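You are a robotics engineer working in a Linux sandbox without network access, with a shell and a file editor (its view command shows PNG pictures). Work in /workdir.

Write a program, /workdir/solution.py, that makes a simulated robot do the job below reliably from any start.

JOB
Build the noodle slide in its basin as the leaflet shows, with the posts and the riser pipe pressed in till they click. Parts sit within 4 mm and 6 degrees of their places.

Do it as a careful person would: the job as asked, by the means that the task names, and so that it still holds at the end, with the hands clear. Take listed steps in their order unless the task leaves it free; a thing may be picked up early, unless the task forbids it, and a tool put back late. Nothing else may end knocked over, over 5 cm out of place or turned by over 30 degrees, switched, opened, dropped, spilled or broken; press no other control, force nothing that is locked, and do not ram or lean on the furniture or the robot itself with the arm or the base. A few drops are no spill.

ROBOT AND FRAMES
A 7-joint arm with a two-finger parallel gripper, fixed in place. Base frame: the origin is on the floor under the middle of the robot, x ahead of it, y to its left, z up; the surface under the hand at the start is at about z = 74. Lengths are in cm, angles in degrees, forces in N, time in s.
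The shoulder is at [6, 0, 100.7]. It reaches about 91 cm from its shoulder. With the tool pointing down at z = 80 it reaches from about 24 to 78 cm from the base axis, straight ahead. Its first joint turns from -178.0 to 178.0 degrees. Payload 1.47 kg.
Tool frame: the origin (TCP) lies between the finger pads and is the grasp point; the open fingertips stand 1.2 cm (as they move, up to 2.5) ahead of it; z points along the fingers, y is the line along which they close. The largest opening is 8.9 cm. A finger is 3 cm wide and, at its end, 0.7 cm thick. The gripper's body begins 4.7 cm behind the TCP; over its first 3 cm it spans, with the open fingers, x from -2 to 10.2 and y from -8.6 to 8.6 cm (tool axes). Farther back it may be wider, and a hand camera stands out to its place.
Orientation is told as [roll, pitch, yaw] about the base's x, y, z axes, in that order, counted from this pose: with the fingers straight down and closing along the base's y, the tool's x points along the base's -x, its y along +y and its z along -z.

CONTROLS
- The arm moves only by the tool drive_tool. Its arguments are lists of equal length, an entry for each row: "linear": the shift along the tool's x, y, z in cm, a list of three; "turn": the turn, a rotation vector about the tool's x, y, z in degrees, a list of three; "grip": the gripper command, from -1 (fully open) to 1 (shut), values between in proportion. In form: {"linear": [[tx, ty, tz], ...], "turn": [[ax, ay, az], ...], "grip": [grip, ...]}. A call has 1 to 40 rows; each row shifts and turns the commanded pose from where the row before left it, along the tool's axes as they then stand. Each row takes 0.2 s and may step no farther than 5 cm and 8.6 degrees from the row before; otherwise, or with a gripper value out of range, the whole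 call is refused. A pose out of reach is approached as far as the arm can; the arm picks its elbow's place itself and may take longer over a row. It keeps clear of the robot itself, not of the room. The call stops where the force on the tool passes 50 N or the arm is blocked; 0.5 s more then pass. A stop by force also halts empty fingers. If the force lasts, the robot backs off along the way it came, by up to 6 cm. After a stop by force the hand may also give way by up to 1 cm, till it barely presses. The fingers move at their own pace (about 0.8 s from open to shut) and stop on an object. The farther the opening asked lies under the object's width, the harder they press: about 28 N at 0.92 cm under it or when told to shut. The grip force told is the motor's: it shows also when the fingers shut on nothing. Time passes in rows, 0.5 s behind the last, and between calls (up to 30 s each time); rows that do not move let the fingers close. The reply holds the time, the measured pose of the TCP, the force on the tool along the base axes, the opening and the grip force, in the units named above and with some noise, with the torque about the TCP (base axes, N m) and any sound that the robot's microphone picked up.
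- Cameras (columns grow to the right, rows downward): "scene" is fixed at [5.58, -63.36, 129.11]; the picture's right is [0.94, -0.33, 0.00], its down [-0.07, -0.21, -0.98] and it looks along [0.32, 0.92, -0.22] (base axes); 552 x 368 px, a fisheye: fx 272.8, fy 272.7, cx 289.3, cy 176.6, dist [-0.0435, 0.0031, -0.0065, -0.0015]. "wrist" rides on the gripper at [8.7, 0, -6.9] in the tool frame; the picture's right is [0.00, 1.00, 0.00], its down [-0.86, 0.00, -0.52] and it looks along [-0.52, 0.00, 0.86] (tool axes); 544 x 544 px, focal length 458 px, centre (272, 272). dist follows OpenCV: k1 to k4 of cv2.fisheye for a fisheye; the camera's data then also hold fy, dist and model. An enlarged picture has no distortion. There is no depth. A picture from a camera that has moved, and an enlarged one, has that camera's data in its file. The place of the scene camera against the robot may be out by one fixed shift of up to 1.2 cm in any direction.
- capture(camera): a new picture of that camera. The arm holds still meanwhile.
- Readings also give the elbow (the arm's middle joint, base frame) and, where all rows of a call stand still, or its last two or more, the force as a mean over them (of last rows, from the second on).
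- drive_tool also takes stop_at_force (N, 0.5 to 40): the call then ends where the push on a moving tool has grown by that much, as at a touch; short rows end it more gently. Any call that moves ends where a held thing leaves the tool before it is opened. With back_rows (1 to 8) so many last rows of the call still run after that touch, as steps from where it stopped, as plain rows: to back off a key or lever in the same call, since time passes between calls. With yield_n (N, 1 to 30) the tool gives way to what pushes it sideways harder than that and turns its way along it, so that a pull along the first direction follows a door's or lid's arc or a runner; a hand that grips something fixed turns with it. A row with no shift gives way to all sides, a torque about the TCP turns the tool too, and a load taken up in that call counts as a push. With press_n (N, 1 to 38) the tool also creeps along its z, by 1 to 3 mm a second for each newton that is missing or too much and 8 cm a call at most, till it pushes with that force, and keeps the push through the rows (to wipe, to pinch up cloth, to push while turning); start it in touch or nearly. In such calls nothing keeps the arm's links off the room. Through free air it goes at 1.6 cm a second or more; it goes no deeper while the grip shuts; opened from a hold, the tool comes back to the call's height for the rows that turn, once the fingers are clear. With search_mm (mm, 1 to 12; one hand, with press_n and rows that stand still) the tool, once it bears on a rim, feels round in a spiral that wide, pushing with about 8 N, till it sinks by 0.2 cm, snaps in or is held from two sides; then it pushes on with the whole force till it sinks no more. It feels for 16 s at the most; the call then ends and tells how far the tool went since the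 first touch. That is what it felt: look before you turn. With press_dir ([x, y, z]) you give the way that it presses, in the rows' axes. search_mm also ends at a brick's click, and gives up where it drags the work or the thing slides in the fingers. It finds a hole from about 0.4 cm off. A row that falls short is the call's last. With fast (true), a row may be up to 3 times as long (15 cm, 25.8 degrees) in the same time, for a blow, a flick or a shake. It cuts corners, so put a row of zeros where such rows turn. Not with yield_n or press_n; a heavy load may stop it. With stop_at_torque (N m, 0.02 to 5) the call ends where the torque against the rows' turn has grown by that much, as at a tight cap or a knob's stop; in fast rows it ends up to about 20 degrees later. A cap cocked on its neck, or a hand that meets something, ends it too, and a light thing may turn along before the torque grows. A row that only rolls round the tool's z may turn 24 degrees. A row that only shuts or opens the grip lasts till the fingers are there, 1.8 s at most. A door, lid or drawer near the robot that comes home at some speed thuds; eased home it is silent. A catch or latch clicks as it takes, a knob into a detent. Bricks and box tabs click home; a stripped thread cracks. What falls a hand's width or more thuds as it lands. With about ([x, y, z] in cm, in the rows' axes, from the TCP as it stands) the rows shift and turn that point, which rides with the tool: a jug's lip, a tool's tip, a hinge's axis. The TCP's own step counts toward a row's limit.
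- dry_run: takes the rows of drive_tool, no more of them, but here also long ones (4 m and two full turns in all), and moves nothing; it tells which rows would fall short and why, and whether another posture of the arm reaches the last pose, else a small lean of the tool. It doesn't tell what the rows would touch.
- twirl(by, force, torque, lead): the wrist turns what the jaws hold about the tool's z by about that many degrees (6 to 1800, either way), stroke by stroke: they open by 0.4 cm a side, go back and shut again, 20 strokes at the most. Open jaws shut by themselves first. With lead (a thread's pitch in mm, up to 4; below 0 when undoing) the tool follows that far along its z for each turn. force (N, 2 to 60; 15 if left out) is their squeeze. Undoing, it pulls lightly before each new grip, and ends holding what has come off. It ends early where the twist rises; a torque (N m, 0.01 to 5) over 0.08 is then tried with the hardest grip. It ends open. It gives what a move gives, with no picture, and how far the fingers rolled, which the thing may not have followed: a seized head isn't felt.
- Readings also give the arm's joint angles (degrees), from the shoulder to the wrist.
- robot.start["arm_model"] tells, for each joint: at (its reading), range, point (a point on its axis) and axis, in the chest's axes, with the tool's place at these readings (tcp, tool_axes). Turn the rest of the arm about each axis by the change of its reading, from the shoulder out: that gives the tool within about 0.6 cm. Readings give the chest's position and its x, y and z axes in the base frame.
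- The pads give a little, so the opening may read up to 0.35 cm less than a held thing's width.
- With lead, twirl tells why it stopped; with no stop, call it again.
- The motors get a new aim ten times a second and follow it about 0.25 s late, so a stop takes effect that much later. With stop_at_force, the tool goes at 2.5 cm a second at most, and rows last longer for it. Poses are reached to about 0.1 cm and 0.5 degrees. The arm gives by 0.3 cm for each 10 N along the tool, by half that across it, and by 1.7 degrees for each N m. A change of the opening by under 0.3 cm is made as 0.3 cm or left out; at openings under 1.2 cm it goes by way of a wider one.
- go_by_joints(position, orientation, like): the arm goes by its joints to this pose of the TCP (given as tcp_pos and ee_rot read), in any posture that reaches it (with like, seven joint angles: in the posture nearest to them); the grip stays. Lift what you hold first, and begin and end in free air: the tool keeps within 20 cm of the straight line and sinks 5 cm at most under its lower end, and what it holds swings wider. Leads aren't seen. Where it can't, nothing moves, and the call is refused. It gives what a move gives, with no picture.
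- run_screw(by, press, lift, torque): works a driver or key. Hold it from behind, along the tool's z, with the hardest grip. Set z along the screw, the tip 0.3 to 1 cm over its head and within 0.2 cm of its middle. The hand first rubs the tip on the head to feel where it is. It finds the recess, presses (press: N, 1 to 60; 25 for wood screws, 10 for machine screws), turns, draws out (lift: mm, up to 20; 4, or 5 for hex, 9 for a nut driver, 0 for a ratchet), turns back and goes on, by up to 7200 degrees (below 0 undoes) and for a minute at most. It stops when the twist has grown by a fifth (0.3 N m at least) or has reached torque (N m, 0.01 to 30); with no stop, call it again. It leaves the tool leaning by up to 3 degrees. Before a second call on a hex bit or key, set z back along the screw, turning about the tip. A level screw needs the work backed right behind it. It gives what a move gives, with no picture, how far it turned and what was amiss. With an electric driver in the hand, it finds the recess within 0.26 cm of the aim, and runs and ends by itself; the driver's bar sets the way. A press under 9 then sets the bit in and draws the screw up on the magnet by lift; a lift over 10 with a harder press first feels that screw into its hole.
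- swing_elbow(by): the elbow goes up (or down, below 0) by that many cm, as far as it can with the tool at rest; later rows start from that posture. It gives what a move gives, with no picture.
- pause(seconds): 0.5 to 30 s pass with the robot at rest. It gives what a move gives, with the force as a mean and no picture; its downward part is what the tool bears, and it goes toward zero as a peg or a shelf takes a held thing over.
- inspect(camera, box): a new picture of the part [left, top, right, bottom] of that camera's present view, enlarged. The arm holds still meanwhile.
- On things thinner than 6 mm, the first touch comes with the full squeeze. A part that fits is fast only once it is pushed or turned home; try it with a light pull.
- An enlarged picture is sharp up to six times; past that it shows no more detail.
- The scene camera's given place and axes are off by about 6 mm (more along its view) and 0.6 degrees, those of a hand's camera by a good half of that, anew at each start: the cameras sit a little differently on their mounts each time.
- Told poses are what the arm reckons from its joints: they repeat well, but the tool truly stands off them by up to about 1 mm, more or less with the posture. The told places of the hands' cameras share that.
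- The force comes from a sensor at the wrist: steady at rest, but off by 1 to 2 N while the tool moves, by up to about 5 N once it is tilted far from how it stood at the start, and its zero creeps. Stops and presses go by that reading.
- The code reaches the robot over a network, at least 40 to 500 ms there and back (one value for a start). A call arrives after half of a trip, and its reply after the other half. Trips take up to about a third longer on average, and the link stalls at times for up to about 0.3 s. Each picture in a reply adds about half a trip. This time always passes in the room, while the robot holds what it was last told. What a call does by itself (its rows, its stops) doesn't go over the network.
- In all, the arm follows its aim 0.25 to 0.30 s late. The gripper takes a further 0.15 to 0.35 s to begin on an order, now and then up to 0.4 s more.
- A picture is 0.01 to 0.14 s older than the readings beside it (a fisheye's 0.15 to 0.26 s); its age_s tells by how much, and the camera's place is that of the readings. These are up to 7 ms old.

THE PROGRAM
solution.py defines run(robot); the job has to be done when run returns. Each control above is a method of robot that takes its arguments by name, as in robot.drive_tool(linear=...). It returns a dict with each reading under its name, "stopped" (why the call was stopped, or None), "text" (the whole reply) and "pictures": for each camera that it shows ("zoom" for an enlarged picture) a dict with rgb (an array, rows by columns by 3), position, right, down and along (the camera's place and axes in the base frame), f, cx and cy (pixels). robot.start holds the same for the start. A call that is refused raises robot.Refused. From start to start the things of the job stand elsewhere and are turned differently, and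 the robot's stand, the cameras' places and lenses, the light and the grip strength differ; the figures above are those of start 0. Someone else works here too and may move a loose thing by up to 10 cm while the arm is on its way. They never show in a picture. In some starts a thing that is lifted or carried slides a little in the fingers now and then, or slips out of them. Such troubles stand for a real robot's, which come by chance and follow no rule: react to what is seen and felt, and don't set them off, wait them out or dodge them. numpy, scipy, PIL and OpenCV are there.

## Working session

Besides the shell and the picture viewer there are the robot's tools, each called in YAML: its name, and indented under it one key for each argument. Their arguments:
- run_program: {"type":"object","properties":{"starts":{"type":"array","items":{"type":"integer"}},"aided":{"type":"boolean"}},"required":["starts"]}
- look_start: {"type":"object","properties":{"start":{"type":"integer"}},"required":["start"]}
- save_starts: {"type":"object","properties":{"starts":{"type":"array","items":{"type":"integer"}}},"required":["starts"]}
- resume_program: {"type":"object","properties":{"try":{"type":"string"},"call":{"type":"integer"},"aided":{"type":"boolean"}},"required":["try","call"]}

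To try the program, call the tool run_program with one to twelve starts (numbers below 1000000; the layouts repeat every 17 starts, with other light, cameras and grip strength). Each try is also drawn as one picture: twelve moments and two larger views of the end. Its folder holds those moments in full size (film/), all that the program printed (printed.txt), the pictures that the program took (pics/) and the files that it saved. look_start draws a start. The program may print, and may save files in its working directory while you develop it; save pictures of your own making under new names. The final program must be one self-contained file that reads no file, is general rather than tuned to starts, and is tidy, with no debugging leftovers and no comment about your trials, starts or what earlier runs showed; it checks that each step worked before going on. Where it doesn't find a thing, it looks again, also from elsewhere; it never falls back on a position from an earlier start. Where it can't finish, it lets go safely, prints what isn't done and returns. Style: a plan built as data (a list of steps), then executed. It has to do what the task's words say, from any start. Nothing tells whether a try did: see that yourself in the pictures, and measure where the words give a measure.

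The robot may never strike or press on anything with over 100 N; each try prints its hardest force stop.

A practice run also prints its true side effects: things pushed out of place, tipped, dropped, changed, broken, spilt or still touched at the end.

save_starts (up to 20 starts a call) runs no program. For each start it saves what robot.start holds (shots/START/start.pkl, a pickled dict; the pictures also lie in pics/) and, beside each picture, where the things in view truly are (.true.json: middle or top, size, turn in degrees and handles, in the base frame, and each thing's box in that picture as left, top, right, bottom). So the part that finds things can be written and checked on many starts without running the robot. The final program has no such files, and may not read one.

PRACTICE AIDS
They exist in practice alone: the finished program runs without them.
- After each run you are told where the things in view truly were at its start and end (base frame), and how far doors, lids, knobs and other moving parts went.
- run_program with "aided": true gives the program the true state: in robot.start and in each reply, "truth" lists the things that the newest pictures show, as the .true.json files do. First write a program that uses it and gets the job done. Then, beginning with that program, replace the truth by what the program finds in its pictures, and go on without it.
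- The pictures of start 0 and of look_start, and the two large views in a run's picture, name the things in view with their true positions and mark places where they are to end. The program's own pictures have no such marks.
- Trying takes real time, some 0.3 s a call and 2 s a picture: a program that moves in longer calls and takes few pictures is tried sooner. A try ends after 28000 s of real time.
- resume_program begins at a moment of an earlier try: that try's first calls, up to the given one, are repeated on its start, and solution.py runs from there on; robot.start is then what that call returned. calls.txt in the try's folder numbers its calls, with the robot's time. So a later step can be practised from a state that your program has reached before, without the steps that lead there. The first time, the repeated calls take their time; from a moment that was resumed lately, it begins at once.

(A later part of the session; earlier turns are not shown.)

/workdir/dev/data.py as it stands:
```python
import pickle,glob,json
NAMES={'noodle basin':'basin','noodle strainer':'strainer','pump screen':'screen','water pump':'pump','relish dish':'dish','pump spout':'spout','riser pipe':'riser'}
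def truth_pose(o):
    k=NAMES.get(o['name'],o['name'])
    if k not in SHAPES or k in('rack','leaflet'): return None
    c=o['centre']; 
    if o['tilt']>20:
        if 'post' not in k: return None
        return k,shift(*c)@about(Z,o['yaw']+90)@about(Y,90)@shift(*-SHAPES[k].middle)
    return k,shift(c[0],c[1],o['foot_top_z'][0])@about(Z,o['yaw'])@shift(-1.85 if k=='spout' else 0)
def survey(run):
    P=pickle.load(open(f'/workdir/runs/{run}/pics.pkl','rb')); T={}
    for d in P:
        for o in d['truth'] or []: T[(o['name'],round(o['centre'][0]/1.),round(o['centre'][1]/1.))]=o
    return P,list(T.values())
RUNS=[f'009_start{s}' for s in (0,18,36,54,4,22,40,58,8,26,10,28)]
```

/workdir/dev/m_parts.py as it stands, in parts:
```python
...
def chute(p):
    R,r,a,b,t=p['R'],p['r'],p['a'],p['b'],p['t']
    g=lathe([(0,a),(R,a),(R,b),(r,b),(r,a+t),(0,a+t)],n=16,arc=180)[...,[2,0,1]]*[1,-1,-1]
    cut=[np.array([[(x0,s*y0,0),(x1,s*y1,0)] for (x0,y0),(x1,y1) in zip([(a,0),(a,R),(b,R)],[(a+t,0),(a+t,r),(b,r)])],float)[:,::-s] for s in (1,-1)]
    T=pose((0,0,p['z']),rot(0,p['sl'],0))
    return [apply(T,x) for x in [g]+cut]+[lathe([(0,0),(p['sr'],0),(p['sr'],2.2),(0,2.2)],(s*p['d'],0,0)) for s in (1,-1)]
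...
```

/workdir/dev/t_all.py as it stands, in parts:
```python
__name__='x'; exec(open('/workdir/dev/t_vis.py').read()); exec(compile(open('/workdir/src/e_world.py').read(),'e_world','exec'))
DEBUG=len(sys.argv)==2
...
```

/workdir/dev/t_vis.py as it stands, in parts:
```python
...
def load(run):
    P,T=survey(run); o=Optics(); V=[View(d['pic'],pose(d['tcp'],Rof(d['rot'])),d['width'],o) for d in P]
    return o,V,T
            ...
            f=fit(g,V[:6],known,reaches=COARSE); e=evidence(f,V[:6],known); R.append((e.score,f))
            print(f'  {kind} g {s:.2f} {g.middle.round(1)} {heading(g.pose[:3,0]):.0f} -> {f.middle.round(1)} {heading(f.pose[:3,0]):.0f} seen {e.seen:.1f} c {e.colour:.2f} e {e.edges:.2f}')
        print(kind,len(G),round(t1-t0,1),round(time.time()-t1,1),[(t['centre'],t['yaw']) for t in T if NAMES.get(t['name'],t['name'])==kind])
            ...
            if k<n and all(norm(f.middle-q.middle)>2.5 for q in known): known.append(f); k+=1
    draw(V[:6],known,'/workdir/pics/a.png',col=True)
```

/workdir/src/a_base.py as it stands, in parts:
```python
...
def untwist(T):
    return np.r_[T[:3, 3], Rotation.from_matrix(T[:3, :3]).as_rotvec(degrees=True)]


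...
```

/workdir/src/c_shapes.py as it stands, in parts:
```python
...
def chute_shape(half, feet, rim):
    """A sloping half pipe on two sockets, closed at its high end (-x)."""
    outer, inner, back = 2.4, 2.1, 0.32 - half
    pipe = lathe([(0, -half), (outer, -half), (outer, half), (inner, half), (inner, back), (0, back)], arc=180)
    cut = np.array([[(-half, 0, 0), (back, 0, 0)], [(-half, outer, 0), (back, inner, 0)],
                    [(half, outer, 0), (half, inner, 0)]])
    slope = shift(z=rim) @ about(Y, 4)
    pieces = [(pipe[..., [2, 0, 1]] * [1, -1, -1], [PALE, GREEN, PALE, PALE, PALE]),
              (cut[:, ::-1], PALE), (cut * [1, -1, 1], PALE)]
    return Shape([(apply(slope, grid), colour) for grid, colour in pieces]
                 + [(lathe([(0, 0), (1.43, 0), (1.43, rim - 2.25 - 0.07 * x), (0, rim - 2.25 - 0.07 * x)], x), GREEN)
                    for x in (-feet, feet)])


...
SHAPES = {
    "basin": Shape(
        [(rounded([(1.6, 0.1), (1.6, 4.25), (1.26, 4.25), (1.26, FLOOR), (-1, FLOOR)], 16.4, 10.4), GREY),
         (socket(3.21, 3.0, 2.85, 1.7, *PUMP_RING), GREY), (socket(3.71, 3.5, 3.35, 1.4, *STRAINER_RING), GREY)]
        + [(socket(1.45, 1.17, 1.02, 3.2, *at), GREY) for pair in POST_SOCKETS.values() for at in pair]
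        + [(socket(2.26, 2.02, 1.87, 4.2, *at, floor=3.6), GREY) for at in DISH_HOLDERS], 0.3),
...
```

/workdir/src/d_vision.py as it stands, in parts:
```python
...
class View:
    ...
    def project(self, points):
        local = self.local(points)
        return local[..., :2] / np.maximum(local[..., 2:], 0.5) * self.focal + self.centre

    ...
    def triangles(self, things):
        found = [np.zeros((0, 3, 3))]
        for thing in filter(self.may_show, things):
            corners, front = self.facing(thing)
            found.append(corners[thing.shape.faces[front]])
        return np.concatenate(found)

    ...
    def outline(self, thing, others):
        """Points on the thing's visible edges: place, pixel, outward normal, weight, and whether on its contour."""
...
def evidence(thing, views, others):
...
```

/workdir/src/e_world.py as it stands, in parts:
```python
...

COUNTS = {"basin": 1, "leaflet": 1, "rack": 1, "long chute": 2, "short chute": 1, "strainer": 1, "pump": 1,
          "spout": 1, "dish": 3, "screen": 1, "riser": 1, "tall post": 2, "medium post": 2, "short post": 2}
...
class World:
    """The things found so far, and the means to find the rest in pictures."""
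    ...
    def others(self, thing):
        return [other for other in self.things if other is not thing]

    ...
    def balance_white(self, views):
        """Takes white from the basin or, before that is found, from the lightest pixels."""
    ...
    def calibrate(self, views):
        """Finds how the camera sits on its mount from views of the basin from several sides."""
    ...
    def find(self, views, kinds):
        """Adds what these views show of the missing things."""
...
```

```bash
cd /workdir && cat > dev/t_chute.py <<'E'
__name__='x'; exec(open('/workdir/dev/t_vis.py').read()); exec(compile(open('/workdir/src/e_world.py').read(),'e_world','exec'))
DEBUG=0; ims=[]
for i in sys.argv[1:]:
    o,V,T=load(RUNS[int(i)]); W=World(); W.optics=o; W.balance_white(V[:6]); W.find(V[:6],['basin']); W.balance_white(V[6:]); W.calibrate(V[5:]); W.find(V,['long chute','short chute'])
    for t in W.things[1:]:
        x=min([x for x in T if x['name']==t.kind],key=lambda x:norm(x['centre']-t.middle)); print(t.kind,untwist(inv(t.pose)@truth_pose(x)[1]).round(2))
        for vi,v in enumerate(V):
            e=evidence(t,[v],W.others(t))
            if e.seen>.7:
                a=fit(t,[v],W.others(t),search=(1.2,.5)); print('   v',vi,f'{e.edges:.2f}',untwist(inv(t.pose)@a.pose).round(2),f'{evidence(a,[v],W.others(t)).edges:.2f}')
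                u=v.outline(t,v.triangles(W.others(t)))[1]; c=v.project(t.middle); k=3
                im=cv2.warpAffine(v.rgb,np.array([[k,0,400-k*c[0]],[0,k,400-k*c[1]]]),(800,800),flags=cv2.INTER_CUBIC)
                for p in ((u-c)*k+400).round().astype(int): cv2.circle(im,tuple(p),1,(255,0,255),-1)
                ims.append((e.edges,im))
ims=[i for e,i in sorted(ims,key=lambda x:x[0])[:4]]
cv2.imwrite('/workdir/pics/a.png',np.vstack([np.hstack(ims[:2]),np.hstack(ims[2:])])[...,::-1])
E
python dev/t_chute.py 4 2
```

```text
long chute [ 0.03 -0.09 -0.    0.    0.    0.25]
   v 3 0.81 [-0.01  0.05  0.   -0.    0.   -0.01] 0.90
   v 4 0.86 [ 0.09 -0.   -0.    0.   -0.    0.04] 0.88
   v 6 0.45 [ 0.01 -0.15  0.   -0.   -0.   -0.18] 0.72
long chute [ 0.34 -0.55 -0.   -0.    0.    0.07]
   v 3 0.63 [-0.03  0.01  0.    0.   -0.   -0.04] 0.65
   v 4 0.58 [ 0.41 -0.67  0.    0.    0.    0.03] 0.57
short chute [ 0.19  0.04  0.   -0.   -0.    0.27]
   v 3 0.85 [-0.01 -0.33 -0.   -0.    0.    0.01] 0.58
long chute [-0.07 -0.04 -0.   -0.    0.   -0.61]
   v 0 0.86 [ 0.01 -0.02  0.   -0.    0.   -0.  ] 0.86
   v 1 0.79 [-0.01 -0.28  0.    0.    0.    0.06] 0.53
   v 6 0.53 [ 0.3   0.31  0.    0.   -0.    0.03] 0.66
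long chute [ 0.01 -0.09 -0.    0.   -0.   -0.96]
   v 0 0.66 [ 0.01 -0.05  0.    0.    0.   -0.19] 0.64
   v 1 0.74 [-0.13  0.03 -0.    0.    0.   -0.21] 0.84
   v 6 0.48 [ 0.29 -0.11  0.    0.   -0.   -0.18] 0.76
short chute [-0.35 -0.43  0.    0.   -0.    0.01]
   v 1 0.51 [-0.23 -0.63  0.   -0.    0.    0.06] 0.56
```

View /workdir/pics/a.png

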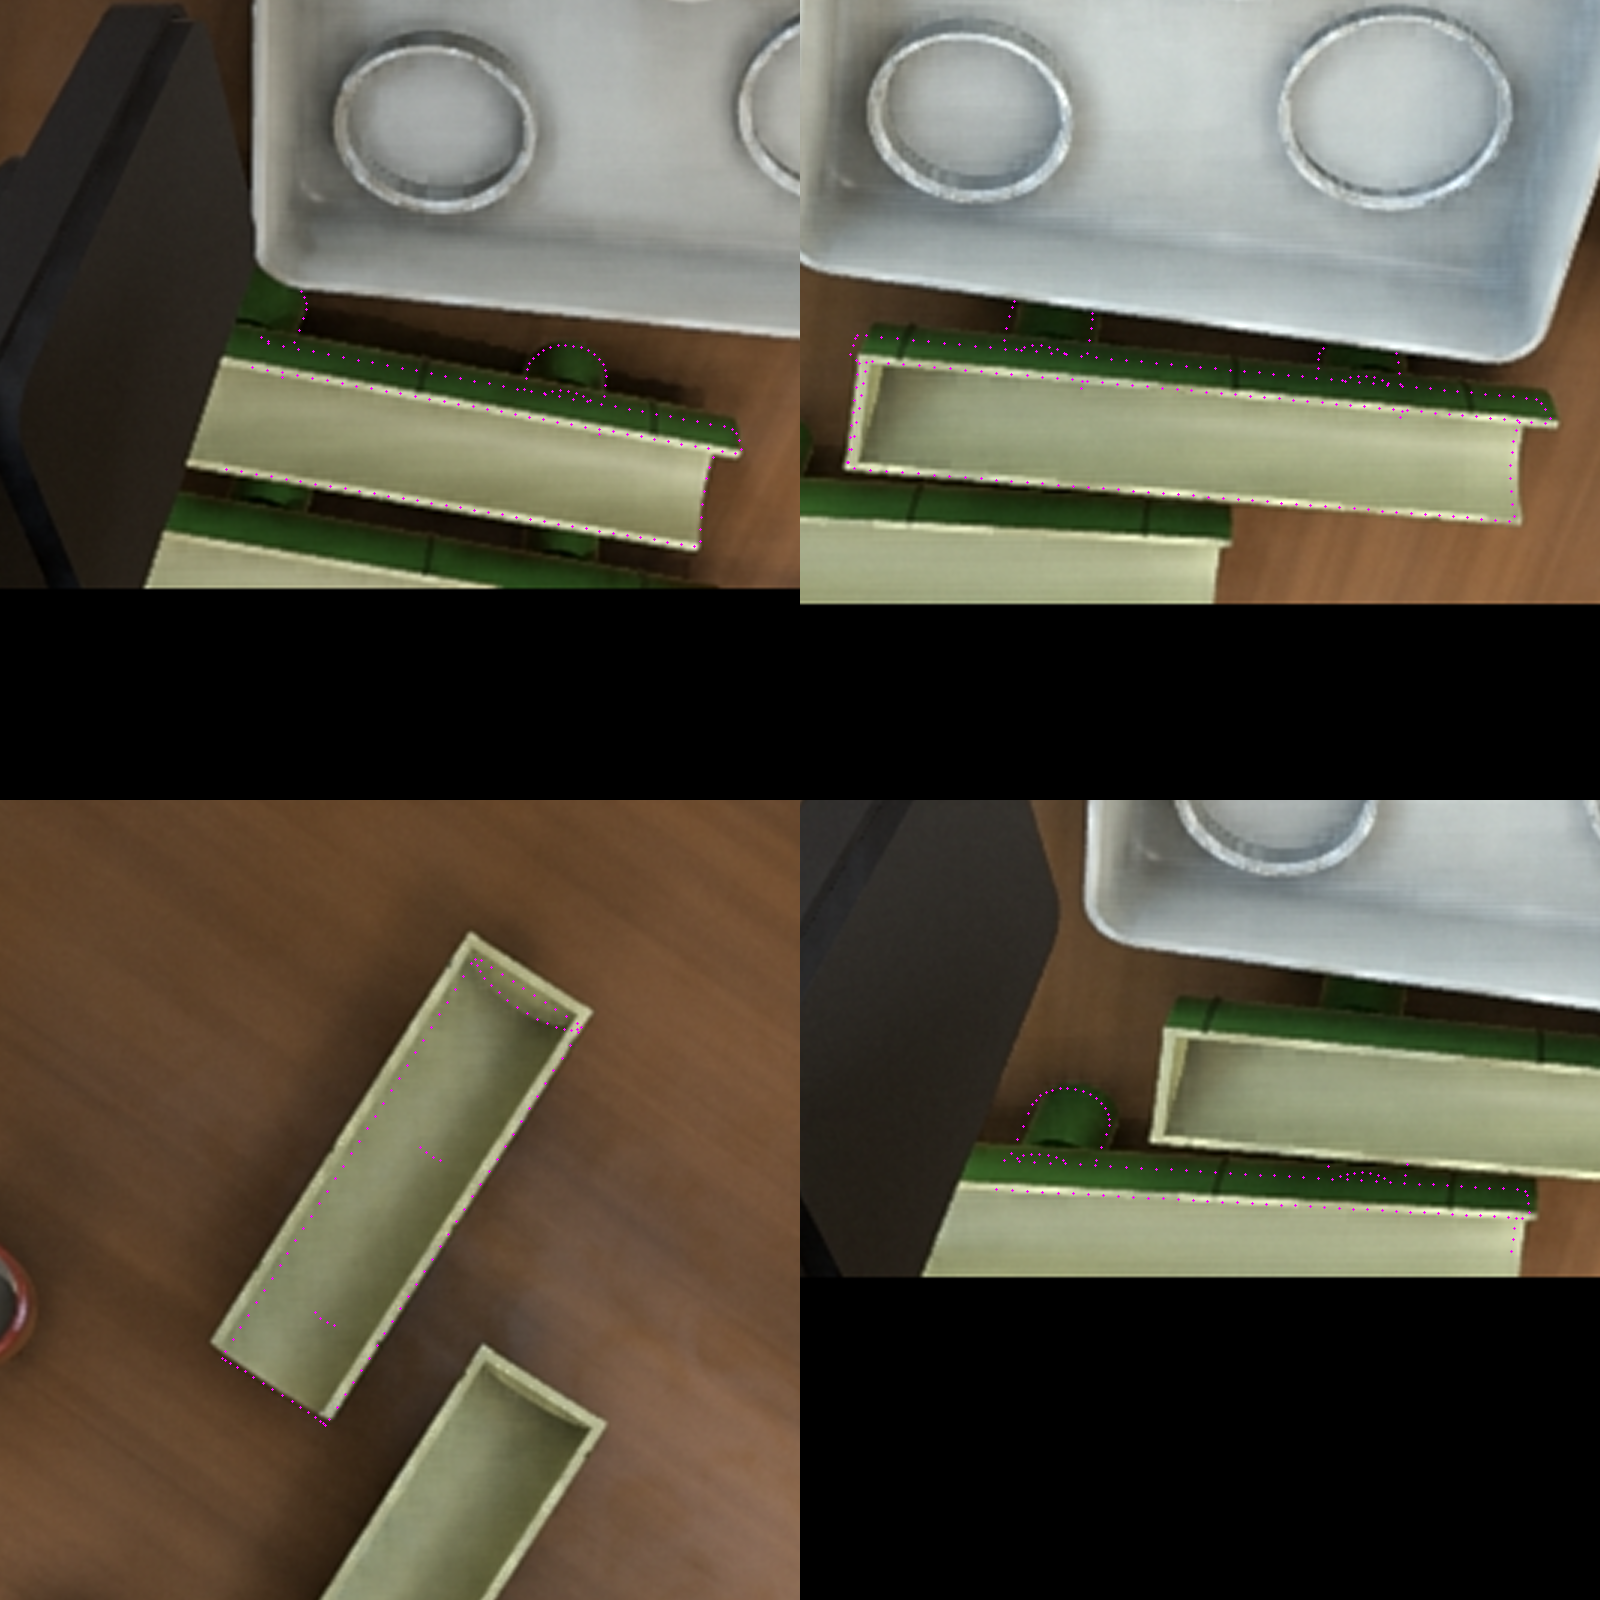

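```bash
cd /workdir && python - <<'E'
exec(open('src/a_base.py').read()+open('src/c_shapes.py').read())
for k,s in SHAPES.items():
    a,b,c=s.corners[s.faces].transpose(1,0,2); vol=(np.cross(a,b)*c).sum()/6
    print(k,round(vol,1),'open edges',(s.beside[:,0]==s.beside[:,1]).sum(), 'flux',np.cross(b-a,c-a).sum(0).round(1))
s=SHAPES['short chute']; m=s.corners[s.faces].mean(1); i=np.flatnonzero(abs(s.normals[:,2])>.99); print(np.c_[m[i],s.normals[i]].round(2)[:16])
E
```

```text
basin 1011.4 open edges 372 flux [  -0.     0.  2047.9]
leaflet 609.4 open edges 0 flux [0. 0. 0.]
rack 199.8 open edges 224 flux [-0.   0.  98.3]
strainer 41.2 open edges 0 flux [ 0. -0.  0.]
screen 18.8 open edges 0 flux [-0.  0. -0.]
pump 100.0 open edges 0 flux [ 0.  0. -0.]
dish 13.6 open edges 0 flux [ 0. -0. -0.]
short post 17.0 open edges 0 flux [-0. -0.  0.]
medium post 32.6 open edges 0 flux [0. 0. 0.]
tall post 46.7 open edges 0 flux [ 0. -0.  0.]
riser 33.4 open edges 0 flux [-0. -0.  0.]
long chute 34.5 open edges 0 flux [ -4.1   0.  -59.3]
short chute 32.2 open edges 0 flux [ -3.1  -0.  -43.7]
spout 31.7 open edges 0 flux [-0.  0.  0.]
[[-2.83 -0.16  2.36 -0.07 -0.1  -0.99]
 [-2.83  0.31  2.37 -0.07  0.1  -0.99]
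 [ 2.62 -0.14  2.28  0.07  0.1   0.99]
 [ 2.62  0.27  2.29  0.07 -0.1   0.99]
 [ 2.49 -0.31  2.   -0.07 -0.1  -0.99]
 [ 2.49  0.16  1.99 -0.07  0.1  -0.99]
 [-2.59 -0.27  2.65  0.07  0.1   0.99]
 [-2.59  0.14  2.64  0.07 -0.1   0.99]
 [-7.87  0.8   5.1  -0.07  0.   -1.  ]
 [-2.55  2.3   4.73 -0.07  0.   -1.  ]
 [-7.77  1.5   5.09 -0.07  0.   -1.  ]
 [ 2.77  2.2   4.36 -0.07 -0.   -1.  ]
 [-7.77 -0.7   5.09 -0.07  0.   -1.  ]
 [-2.55 -2.2   4.73 -0.07 -0.   -1.  ]
 [-7.87 -1.5   5.1  -0.07 -0.   -1.  ]
 [ 2.66 -2.3   4.36 -0.07  0.   -1.  ]]
```

```bash
cd /workdir && sed -i 's/(cut\[:, ::-1\], PALE), (cut \* \[1, -1, 1\], PALE)\]/(cut, PALE), (cut[:, ::-1] * [1, -1, 1], PALE)]/' src/c_shapes.py && cd dev && sed -e 's/\[:,::-s\]/[:,::s]/' -e "/^go('\(pump\|screen\|dish\|strainer\|spout\)'/,+1d" -e 's/2\.2)/1.9)/g' m_parts.py > m_chute.py && python m_chute.py; cd ..; export OMP_NUM_THREADS=1; (python dev/t_all.py 0 2 3 4 7 > /tmp/o1 &  python dev/t_all.py 8 9 10 11 > /tmp/o2; wait); cat /tmp/o1 /tmp/o2 | cut -c1-150;  python dev/t_miss.py 4:leaflet "11:screen,short post"
```

```text
long
n 4438 med 0.165 {'R': 2.416, 'r': 2.091, 'a': -11.302, 'b': 11.26, 't': 0.337, 'z': 4.686, 'sl': 4.029, 'sr': 1.434, 'd': 5.512, 'x0': 50.663, 'y0': 47.498, 'a0': 180.013, 'x1': 59.874, 'y1': 30.589, 'a1': -89.491, 'x2': 44.132, 'y2': 39.126, 'a2': 180.402, 'x3': 65.259, 'y3': 28.881, 'a3': 0.826} 
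short
n 2310 med 0.182 {'R': 2.414, 'r': 2.09, 'a': -7.965, 'b': 8.08, 't': 0.351, 'z': 4.539, 'sl': 4.127, 'sr': 1.421, 'd': 3.359, 'x0': 61.599, 'y0': 62.852, 'a0': 69.724, 'x1': 30.506, 'y1': 49.767, 'a1': 150.068, 'x2': 67.873, 'y2': 55.178, 'a2': -178.465} 
0 6+14s [[24.0, -58.0], [101.0, 70.0]] MISSING [] 
   baba 0.09/-0 (98,79,100) | lele  (89,90,100) | rara  (95,68,95) | loch 0.16/-0 (97,94,98) | loch 0.04/0 (97,81,99) | shch 0.07/0 (98,71,98) | stst 
2 6+16s [[24.0, -50.0], [101.0, 80.0]] MISSING [] 
   baba 0.24/0 (98,75,96) | lele  (84,81,84) | rara  (93,62,98) | loch 0.06/1 (98,81,90) | loch 0.15/1 (94,71,86) | shch 0.11/-0 (100,83,100) | stst 0
3 5+16s [[25.0, -55.0], [101.0, 75.0]] MISSING [] 
   baba 0.18/0 (98,74,97) | lele  (81,41,77) | rara  (95,57,96) | loch 0.39/1 (99,83,99) | loch 0.11/1 (93,71,93) | shch 0.33/0 (99,80,99) | stst 0.16
4 7+18s [[24.0, -40.0], [101.0, 87.0]] MISSING ['leaflet'] 
   baba 0.18/0 (98,74,100) | rara  (95,69,96) | loch 0.22/-0 (98,87,97) | loch 0.17/-0 (97,81,91) | shch 0.26/-0 (99,88,98) | stst 0.14 (99,74,98) | p
7 7+15s [[19.0, -45.0], [101.0, 85.0]] MISSING [] 
   baba 0.11/0 (98,71,98) | lele  (86,77,87) | rara  (94,67,96) | loch 0.01/0 (98,80,98) | loch 0.03/-0 (97,76,94) | shch 0.14/0 (99,83,99) | stst 0.0
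8 6+16s [[24.0, -50.0], [101.0, 80.0]] MISSING [] 
   baba 0.03/0 (98,75,99) | lele  (85,64,94) | rara  (96,62,96) | loch 0.18/0 (98,66,98) | loch 0.17/1 (98,67,95) | shch 0.06/-0 (99,81,99) | stst 0.1
9 6+14s [[24.0, -50.0], [101.0, 80.0]] MISSING [] 
   baba 0.05/0 (98,67,100) | lele  (87,52,81) | rara  (96,59,97) | loch 0.18/0 (99,76,99) | loch 0.16/-0 (96,72,93) | shch 0.14/0 (99,69,99) | stst 0.
10 6+16s [[24.0, -55.0], [101.0, 75.0]] MISSING [] 
   baba 0.07/0 (99,72,100) | lele  (86,78,96) | rara  (97,62,94) | loch 0.29/0 (98,69,95) | loch 0.05/1 (93,66,85) | shch 0.09/1 (99,80,98) | stst 0.1
11 6+18s [[24.0, -45.0], [101.0, 85.0]] MISSING ['screen', 'short post'] 
   baba 0.01/-0 (98,74,100) | lele  (80,54,94) | rara  (94,65,87) | loch 0.09/0 (98,84,98) | loch 0.08/0 (97,80,95) | shch 0.15/0 (99,85,99) | stst 0.
4 leaflet []
11 screen [([28.7, -26.0, 75.8], 158.0)]
  v4 g 0.67 [21.7 37.7 76.8] -120 t90 -> [21.9 39.3 76.8] 51 seen 1.0 c 0.95 e 0.29 False
  v4 g 0.66 [21.7 37.4 76.8] 70 t90 -> [21.3 37.9 76.8] -101 seen 1.0 c 0.98 e 0.33 False
  v4 g 0.66 [21.7 38.  76.8] 40 t90 -> [22.  39.  76.8] 89 seen 1.0 c 0.97 e 0.32 False
  v5 g 0.65 [22.8 13.3 76.8] 0 t90 -> [22.8 13.6 76.8] 171 seen 1.0 c 0.85 e 0.27 False
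  v5 g 0.65 [22.8 13.6 76.8] -90 t90 -> [22.8 13.8 76.8] 88 seen 1.0 c 0.91 e 0.27 False
  v5 g 0.65 [22.8 14.  76.8] 90 t90 -> [22.8 13.8 76.8] 88 seen 1.0 c 0.87 e 0.26 False
  v5 g 0.63 [22.8 13.3 76.8] 180 t90 -> [22.8 13.6 76.8] 172 seen 1.0 c 0.88 e 0.27 False
  v7 g 0.63 [19.4 12.3 75.8] 0 t0 -> [21.6 12.9 75.8] -0 seen 1.0 c 0.86 e 0.23 False
  v4 g 0.60 [22.  38.4 76.8] -80 t90 -> [21.3 37.9 76.8] -98 seen 1.0 c 0.96 e 0.33 False
11 short post [([61.7, -5.9, 75.0], -161.0), ([45.2, -4.3, 75.8], -89.0)]
  v0 g 0.86 [ 48.9 -14.8  75. ] 90 t90 -> [ 48.9 -15.1  75. ] 99 seen 0.8 c 0.57 e 0.37 True
  v5 g 0.84 [45.2 -4.5 75. ] 0 t90 -> [45.1 -4.5 75. ] -57 seen 1.0 c 0.84 e 0.53 True
  v0 g 0.78 [ 48.9 -15.1  76.8] 0 t0 -> [ 49.  -15.   76.8] 1 seen 1.0 c 0.32 e 0.43 False
  v5 g 0.77 [51.8 -5.2 76.8] 0 t0 -> [51.8 -4.  76.8] 2 seen 1.0 c 1.00 e 0.53 True
  v8 g 0.76 [53.  -8.1 75. ] 110 t90 -> [51.2 -6.5 75. ] 120 seen 0.8 c 0.66 e 0.28 True
  v0 g 0.73 [ 53.9 -12.8  76.8] 0 t0 -> [ 53.7 -13.8  76.7] 0 seen 1.0 c 1.00 e 0.40 True
  v5 g 0.71 [51.8 -6.5 75. ] 90 t90 -> [50.5 -5.7 75. ] -57 seen 0.8 c 0.47 e 0.28 True
  v1 g 0.70 [ 52.  -11.8  75. ] 140 t90 -> [ 53.3 -12.7  75. ] 116 seen 0.8 c 0.65 e 0.39 True
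  v1 g 0.68 [ 47.5 -16.6  75. ] 150 t90 -> [ 47.4 -16.4  75. ] 150 seen 0.8 c 0.53 e 0.41 True
```

View /workdir/pics/a.png

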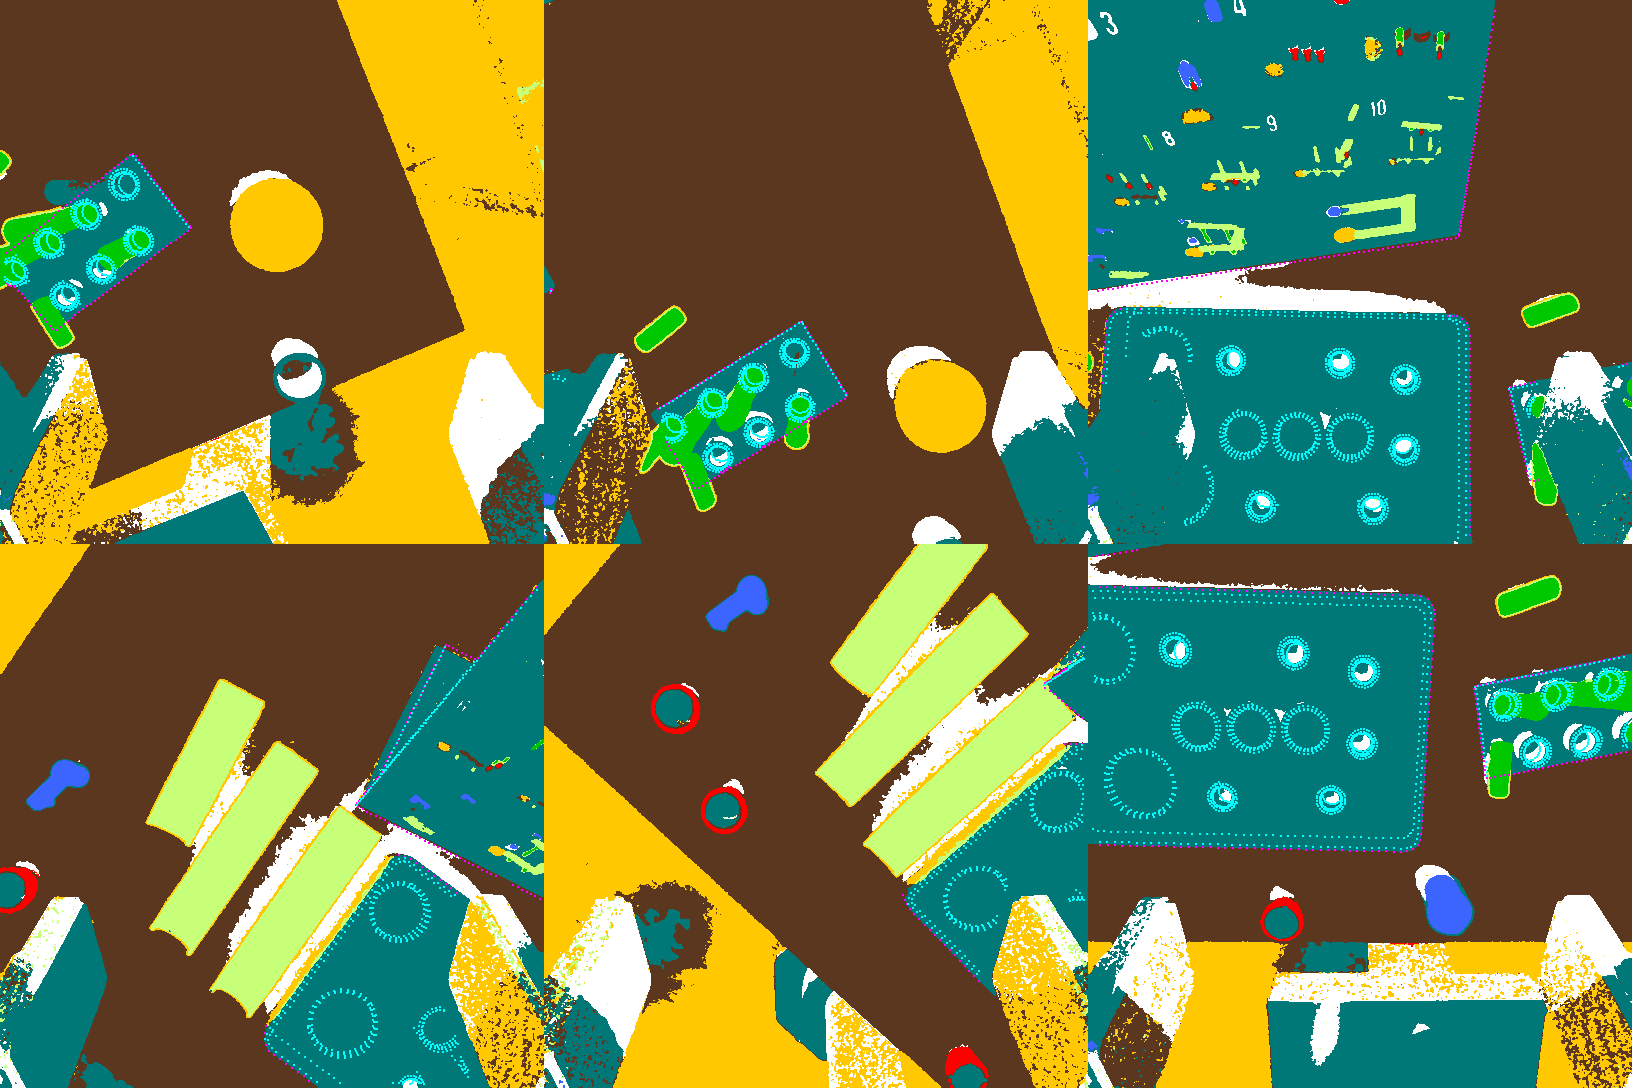

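```bash
cd /workdir && wc src/*.py && cat src/a_base.py src/b_arm.py
```

```text
   68   187  1585 src/a_base.py
   61   462  3671 src/b_arm.py
  187  1202  9501 src/c_shapes.py
  377  2409 20776 src/d_vision.py
  124   740  6845 src/e_world.py
  817  5000 42378 total
"""Builds the noodle slide: finds the parts with the wrist camera and fits them in the leaflet's order.

Lengths are in cm, angles in degrees, forces in N. A pose is a 4 x 4 matrix.
"""
import re
from dataclasses import dataclass, field
from functools import lru_cache

import cv2
import numpy as np
from scipy.optimize import least_squares
from scipy.spatial import cKDTree
from scipy.spatial.transform import Rotation

TABLE = 74.0
X, Y, Z = np.eye(3)
inv, norm = np.linalg.inv, np.linalg.norm


# ---------------------------------------------------------------- poses

def spin(axis, degrees):
    return Rotation.from_rotvec(np.multiply.outer(np.radians(degrees), axis)).as_matrix()


def pose(place=(0, 0, 0), turn=np.eye(3)):
    T = np.eye(4)
    T[:3, :3], T[:3, 3] = turn, place
    return T


def shift(x=0.0, y=0.0, z=0.0):
    return pose((x, y, z))


def about(axis, degrees):
    return pose(turn=spin(axis, degrees))


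def twist(six):
    return pose(six[:3], Rotation.from_rotvec(six[3:], degrees=True).as_matrix())


def untwist(T):
    return np.r_[T[:3, 3], Rotation.from_matrix(T[:3, :3]).as_rotvec(degrees=True)]


def apply(T, points):
    return points @ T[:3, :3].T + T[:3, 3]


def apart(A, B):
    """The distance and the angle between two poses."""
    six = untwist(inv(A) @ B)
    return norm(six[:3]), norm(six[3:])


def angle(a, b):
    return np.degrees(np.arctan2(norm(np.cross(a, b)), np.dot(a, b)))


def heading(vector):
    return np.degrees(np.arctan2(vector[..., 1], vector[..., 0]))


def wrap(degrees):
    return (degrees + 180) % 360 - 180


# ---------------------------------------------------------------- the arm's kinematics

class Arm:
    """Kinematics from the robot's own arm model, for postures with the elbow up and the third joint at zero."""
    LOW = np.array([-150, -75, -1, 14, -115, -70, -158])
    HIGH = np.array([150, 105, 1, 175, 115, 160, 158])

    def __init__(self, start):
        model, chest = start["arm_model"], np.array(start["chest position"])
        self.points, self.axes = np.array(model["point"]) + chest, np.array(model["axis"])
        self.axes /= norm(self.axes, axis=1)[:, None]
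        self.tool = pose(model["tcp"] + chest, Rotation.from_matrix(np.transpose(model["tool_axes"])).as_matrix())
        self.tool, self.points, self.axes = (part[0] for part in self.forward(-np.array(model["at"])))
        self.shoulder = self.points[1]

    def forward(self, joints):
        """The tool's poses, and each joint's point and axis, for rows of joint angles."""
        joints = np.atleast_2d(joints)
        T, points, axes = np.tile(np.eye(4), (len(joints), 1, 1)), [], []
        for point, axis, turn in zip(self.points, self.axes, joints.T):
            points.append(T[:, :3, :3] @ point + T[:, :3, 3])
            axes.append(T[:, :3, :3] @ axis)
            T[:, :3, :3] = T[:, :3, :3] @ spin(axis, turn)
            T[:, :3, 3] = points[-1] - T[:, :3, :3] @ point
        return T @ self.tool, np.stack(points, 1), np.stack(axes, 1)

    def _with_last_joint(self, poses, q7):
        """The joints that bring the wrist where q7 puts it, how far they miss being square, and the reach left."""
        moved = poses @ inv(self.tool)
        hand = moved[:, :3, :3] @ spin(self.axes[6], -q7)
        wrist = (moved[:, :3, :3] @ self.points[6] + moved[:, :3, 3]
                 + hand @ (self.points[5] - self.points[6]) - self.shoulder)
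        upper, fore = (complex(v[2], v[0]) for v in (self.points[3] - self.shoulder, self.points[5] - self.points[3]))
        span = wrist[:, 2] + 1j * np.hypot(wrist[:, 0], wrist[:, 1])
        cosine = (abs(span) ** 2 + abs(upper) ** 2 - abs(fore) ** 2) / (2 * abs(span) * abs(upper))
        elbow = abs(upper) * np.exp(1j * (np.angle(span) - np.arccos(np.clip(cosine, -1, 1))))
        q1, q2 = heading(wrist), np.angle(elbow / upper, deg=True)
        q4 = (np.angle((span - elbow) / fore, deg=True) - q2 + 90) % 360 - 90
        rest = (spin(Z, q1) @ spin(Y, q2 + q4)).transpose(0, 2, 1) @ hand
        q5 = np.degrees(np.arctan2(-rest[:, 0, 1], rest[:, 1, 1]))
        q6 = np.degrees(np.arctan2(-rest[:, 2, 0], rest[:, 2, 2]))
        return np.c_[q1, q2, 0 * q1, q4, q5, q6, q7], rest[:, 2, 1], abs(upper) + abs(fore) - abs(span)

    def inverse(self, poses):
        """Joint angles for each pose; NaN where it is out of easy reach."""
        poses, grid = np.reshape(poses, (-1, 4, 4)), np.linspace(-180, 180, 31)
        miss = self._with_last_joint(np.repeat(poses, len(grid), 0), np.tile(grid, len(poses)))[1]
        miss = miss.reshape(len(poses), -1)
        which, at = np.nonzero(miss[:, :-1] * miss[:, 1:] <= 0)
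        low, high, at_low = grid[at], grid[at + 1], miss[which, at]
        for _ in range(10):
            joints, miss, slack = self._with_last_joint(poses[which], (low + high) / 2)
            beyond = miss * at_low > 0
            low, high = np.where(beyond, joints[:, 6], low), np.where(beyond, high, joints[:, 6])
        good = np.flatnonzero((slack > 0.6) & (joints > self.LOW).all(1) & (joints < self.HIGH).all(1))
        good = good[np.argsort(-abs(joints[good, 4]))]
        found = np.full((len(poses), 7), np.nan)
        found[which[good]] = joints[good]
        return found
```

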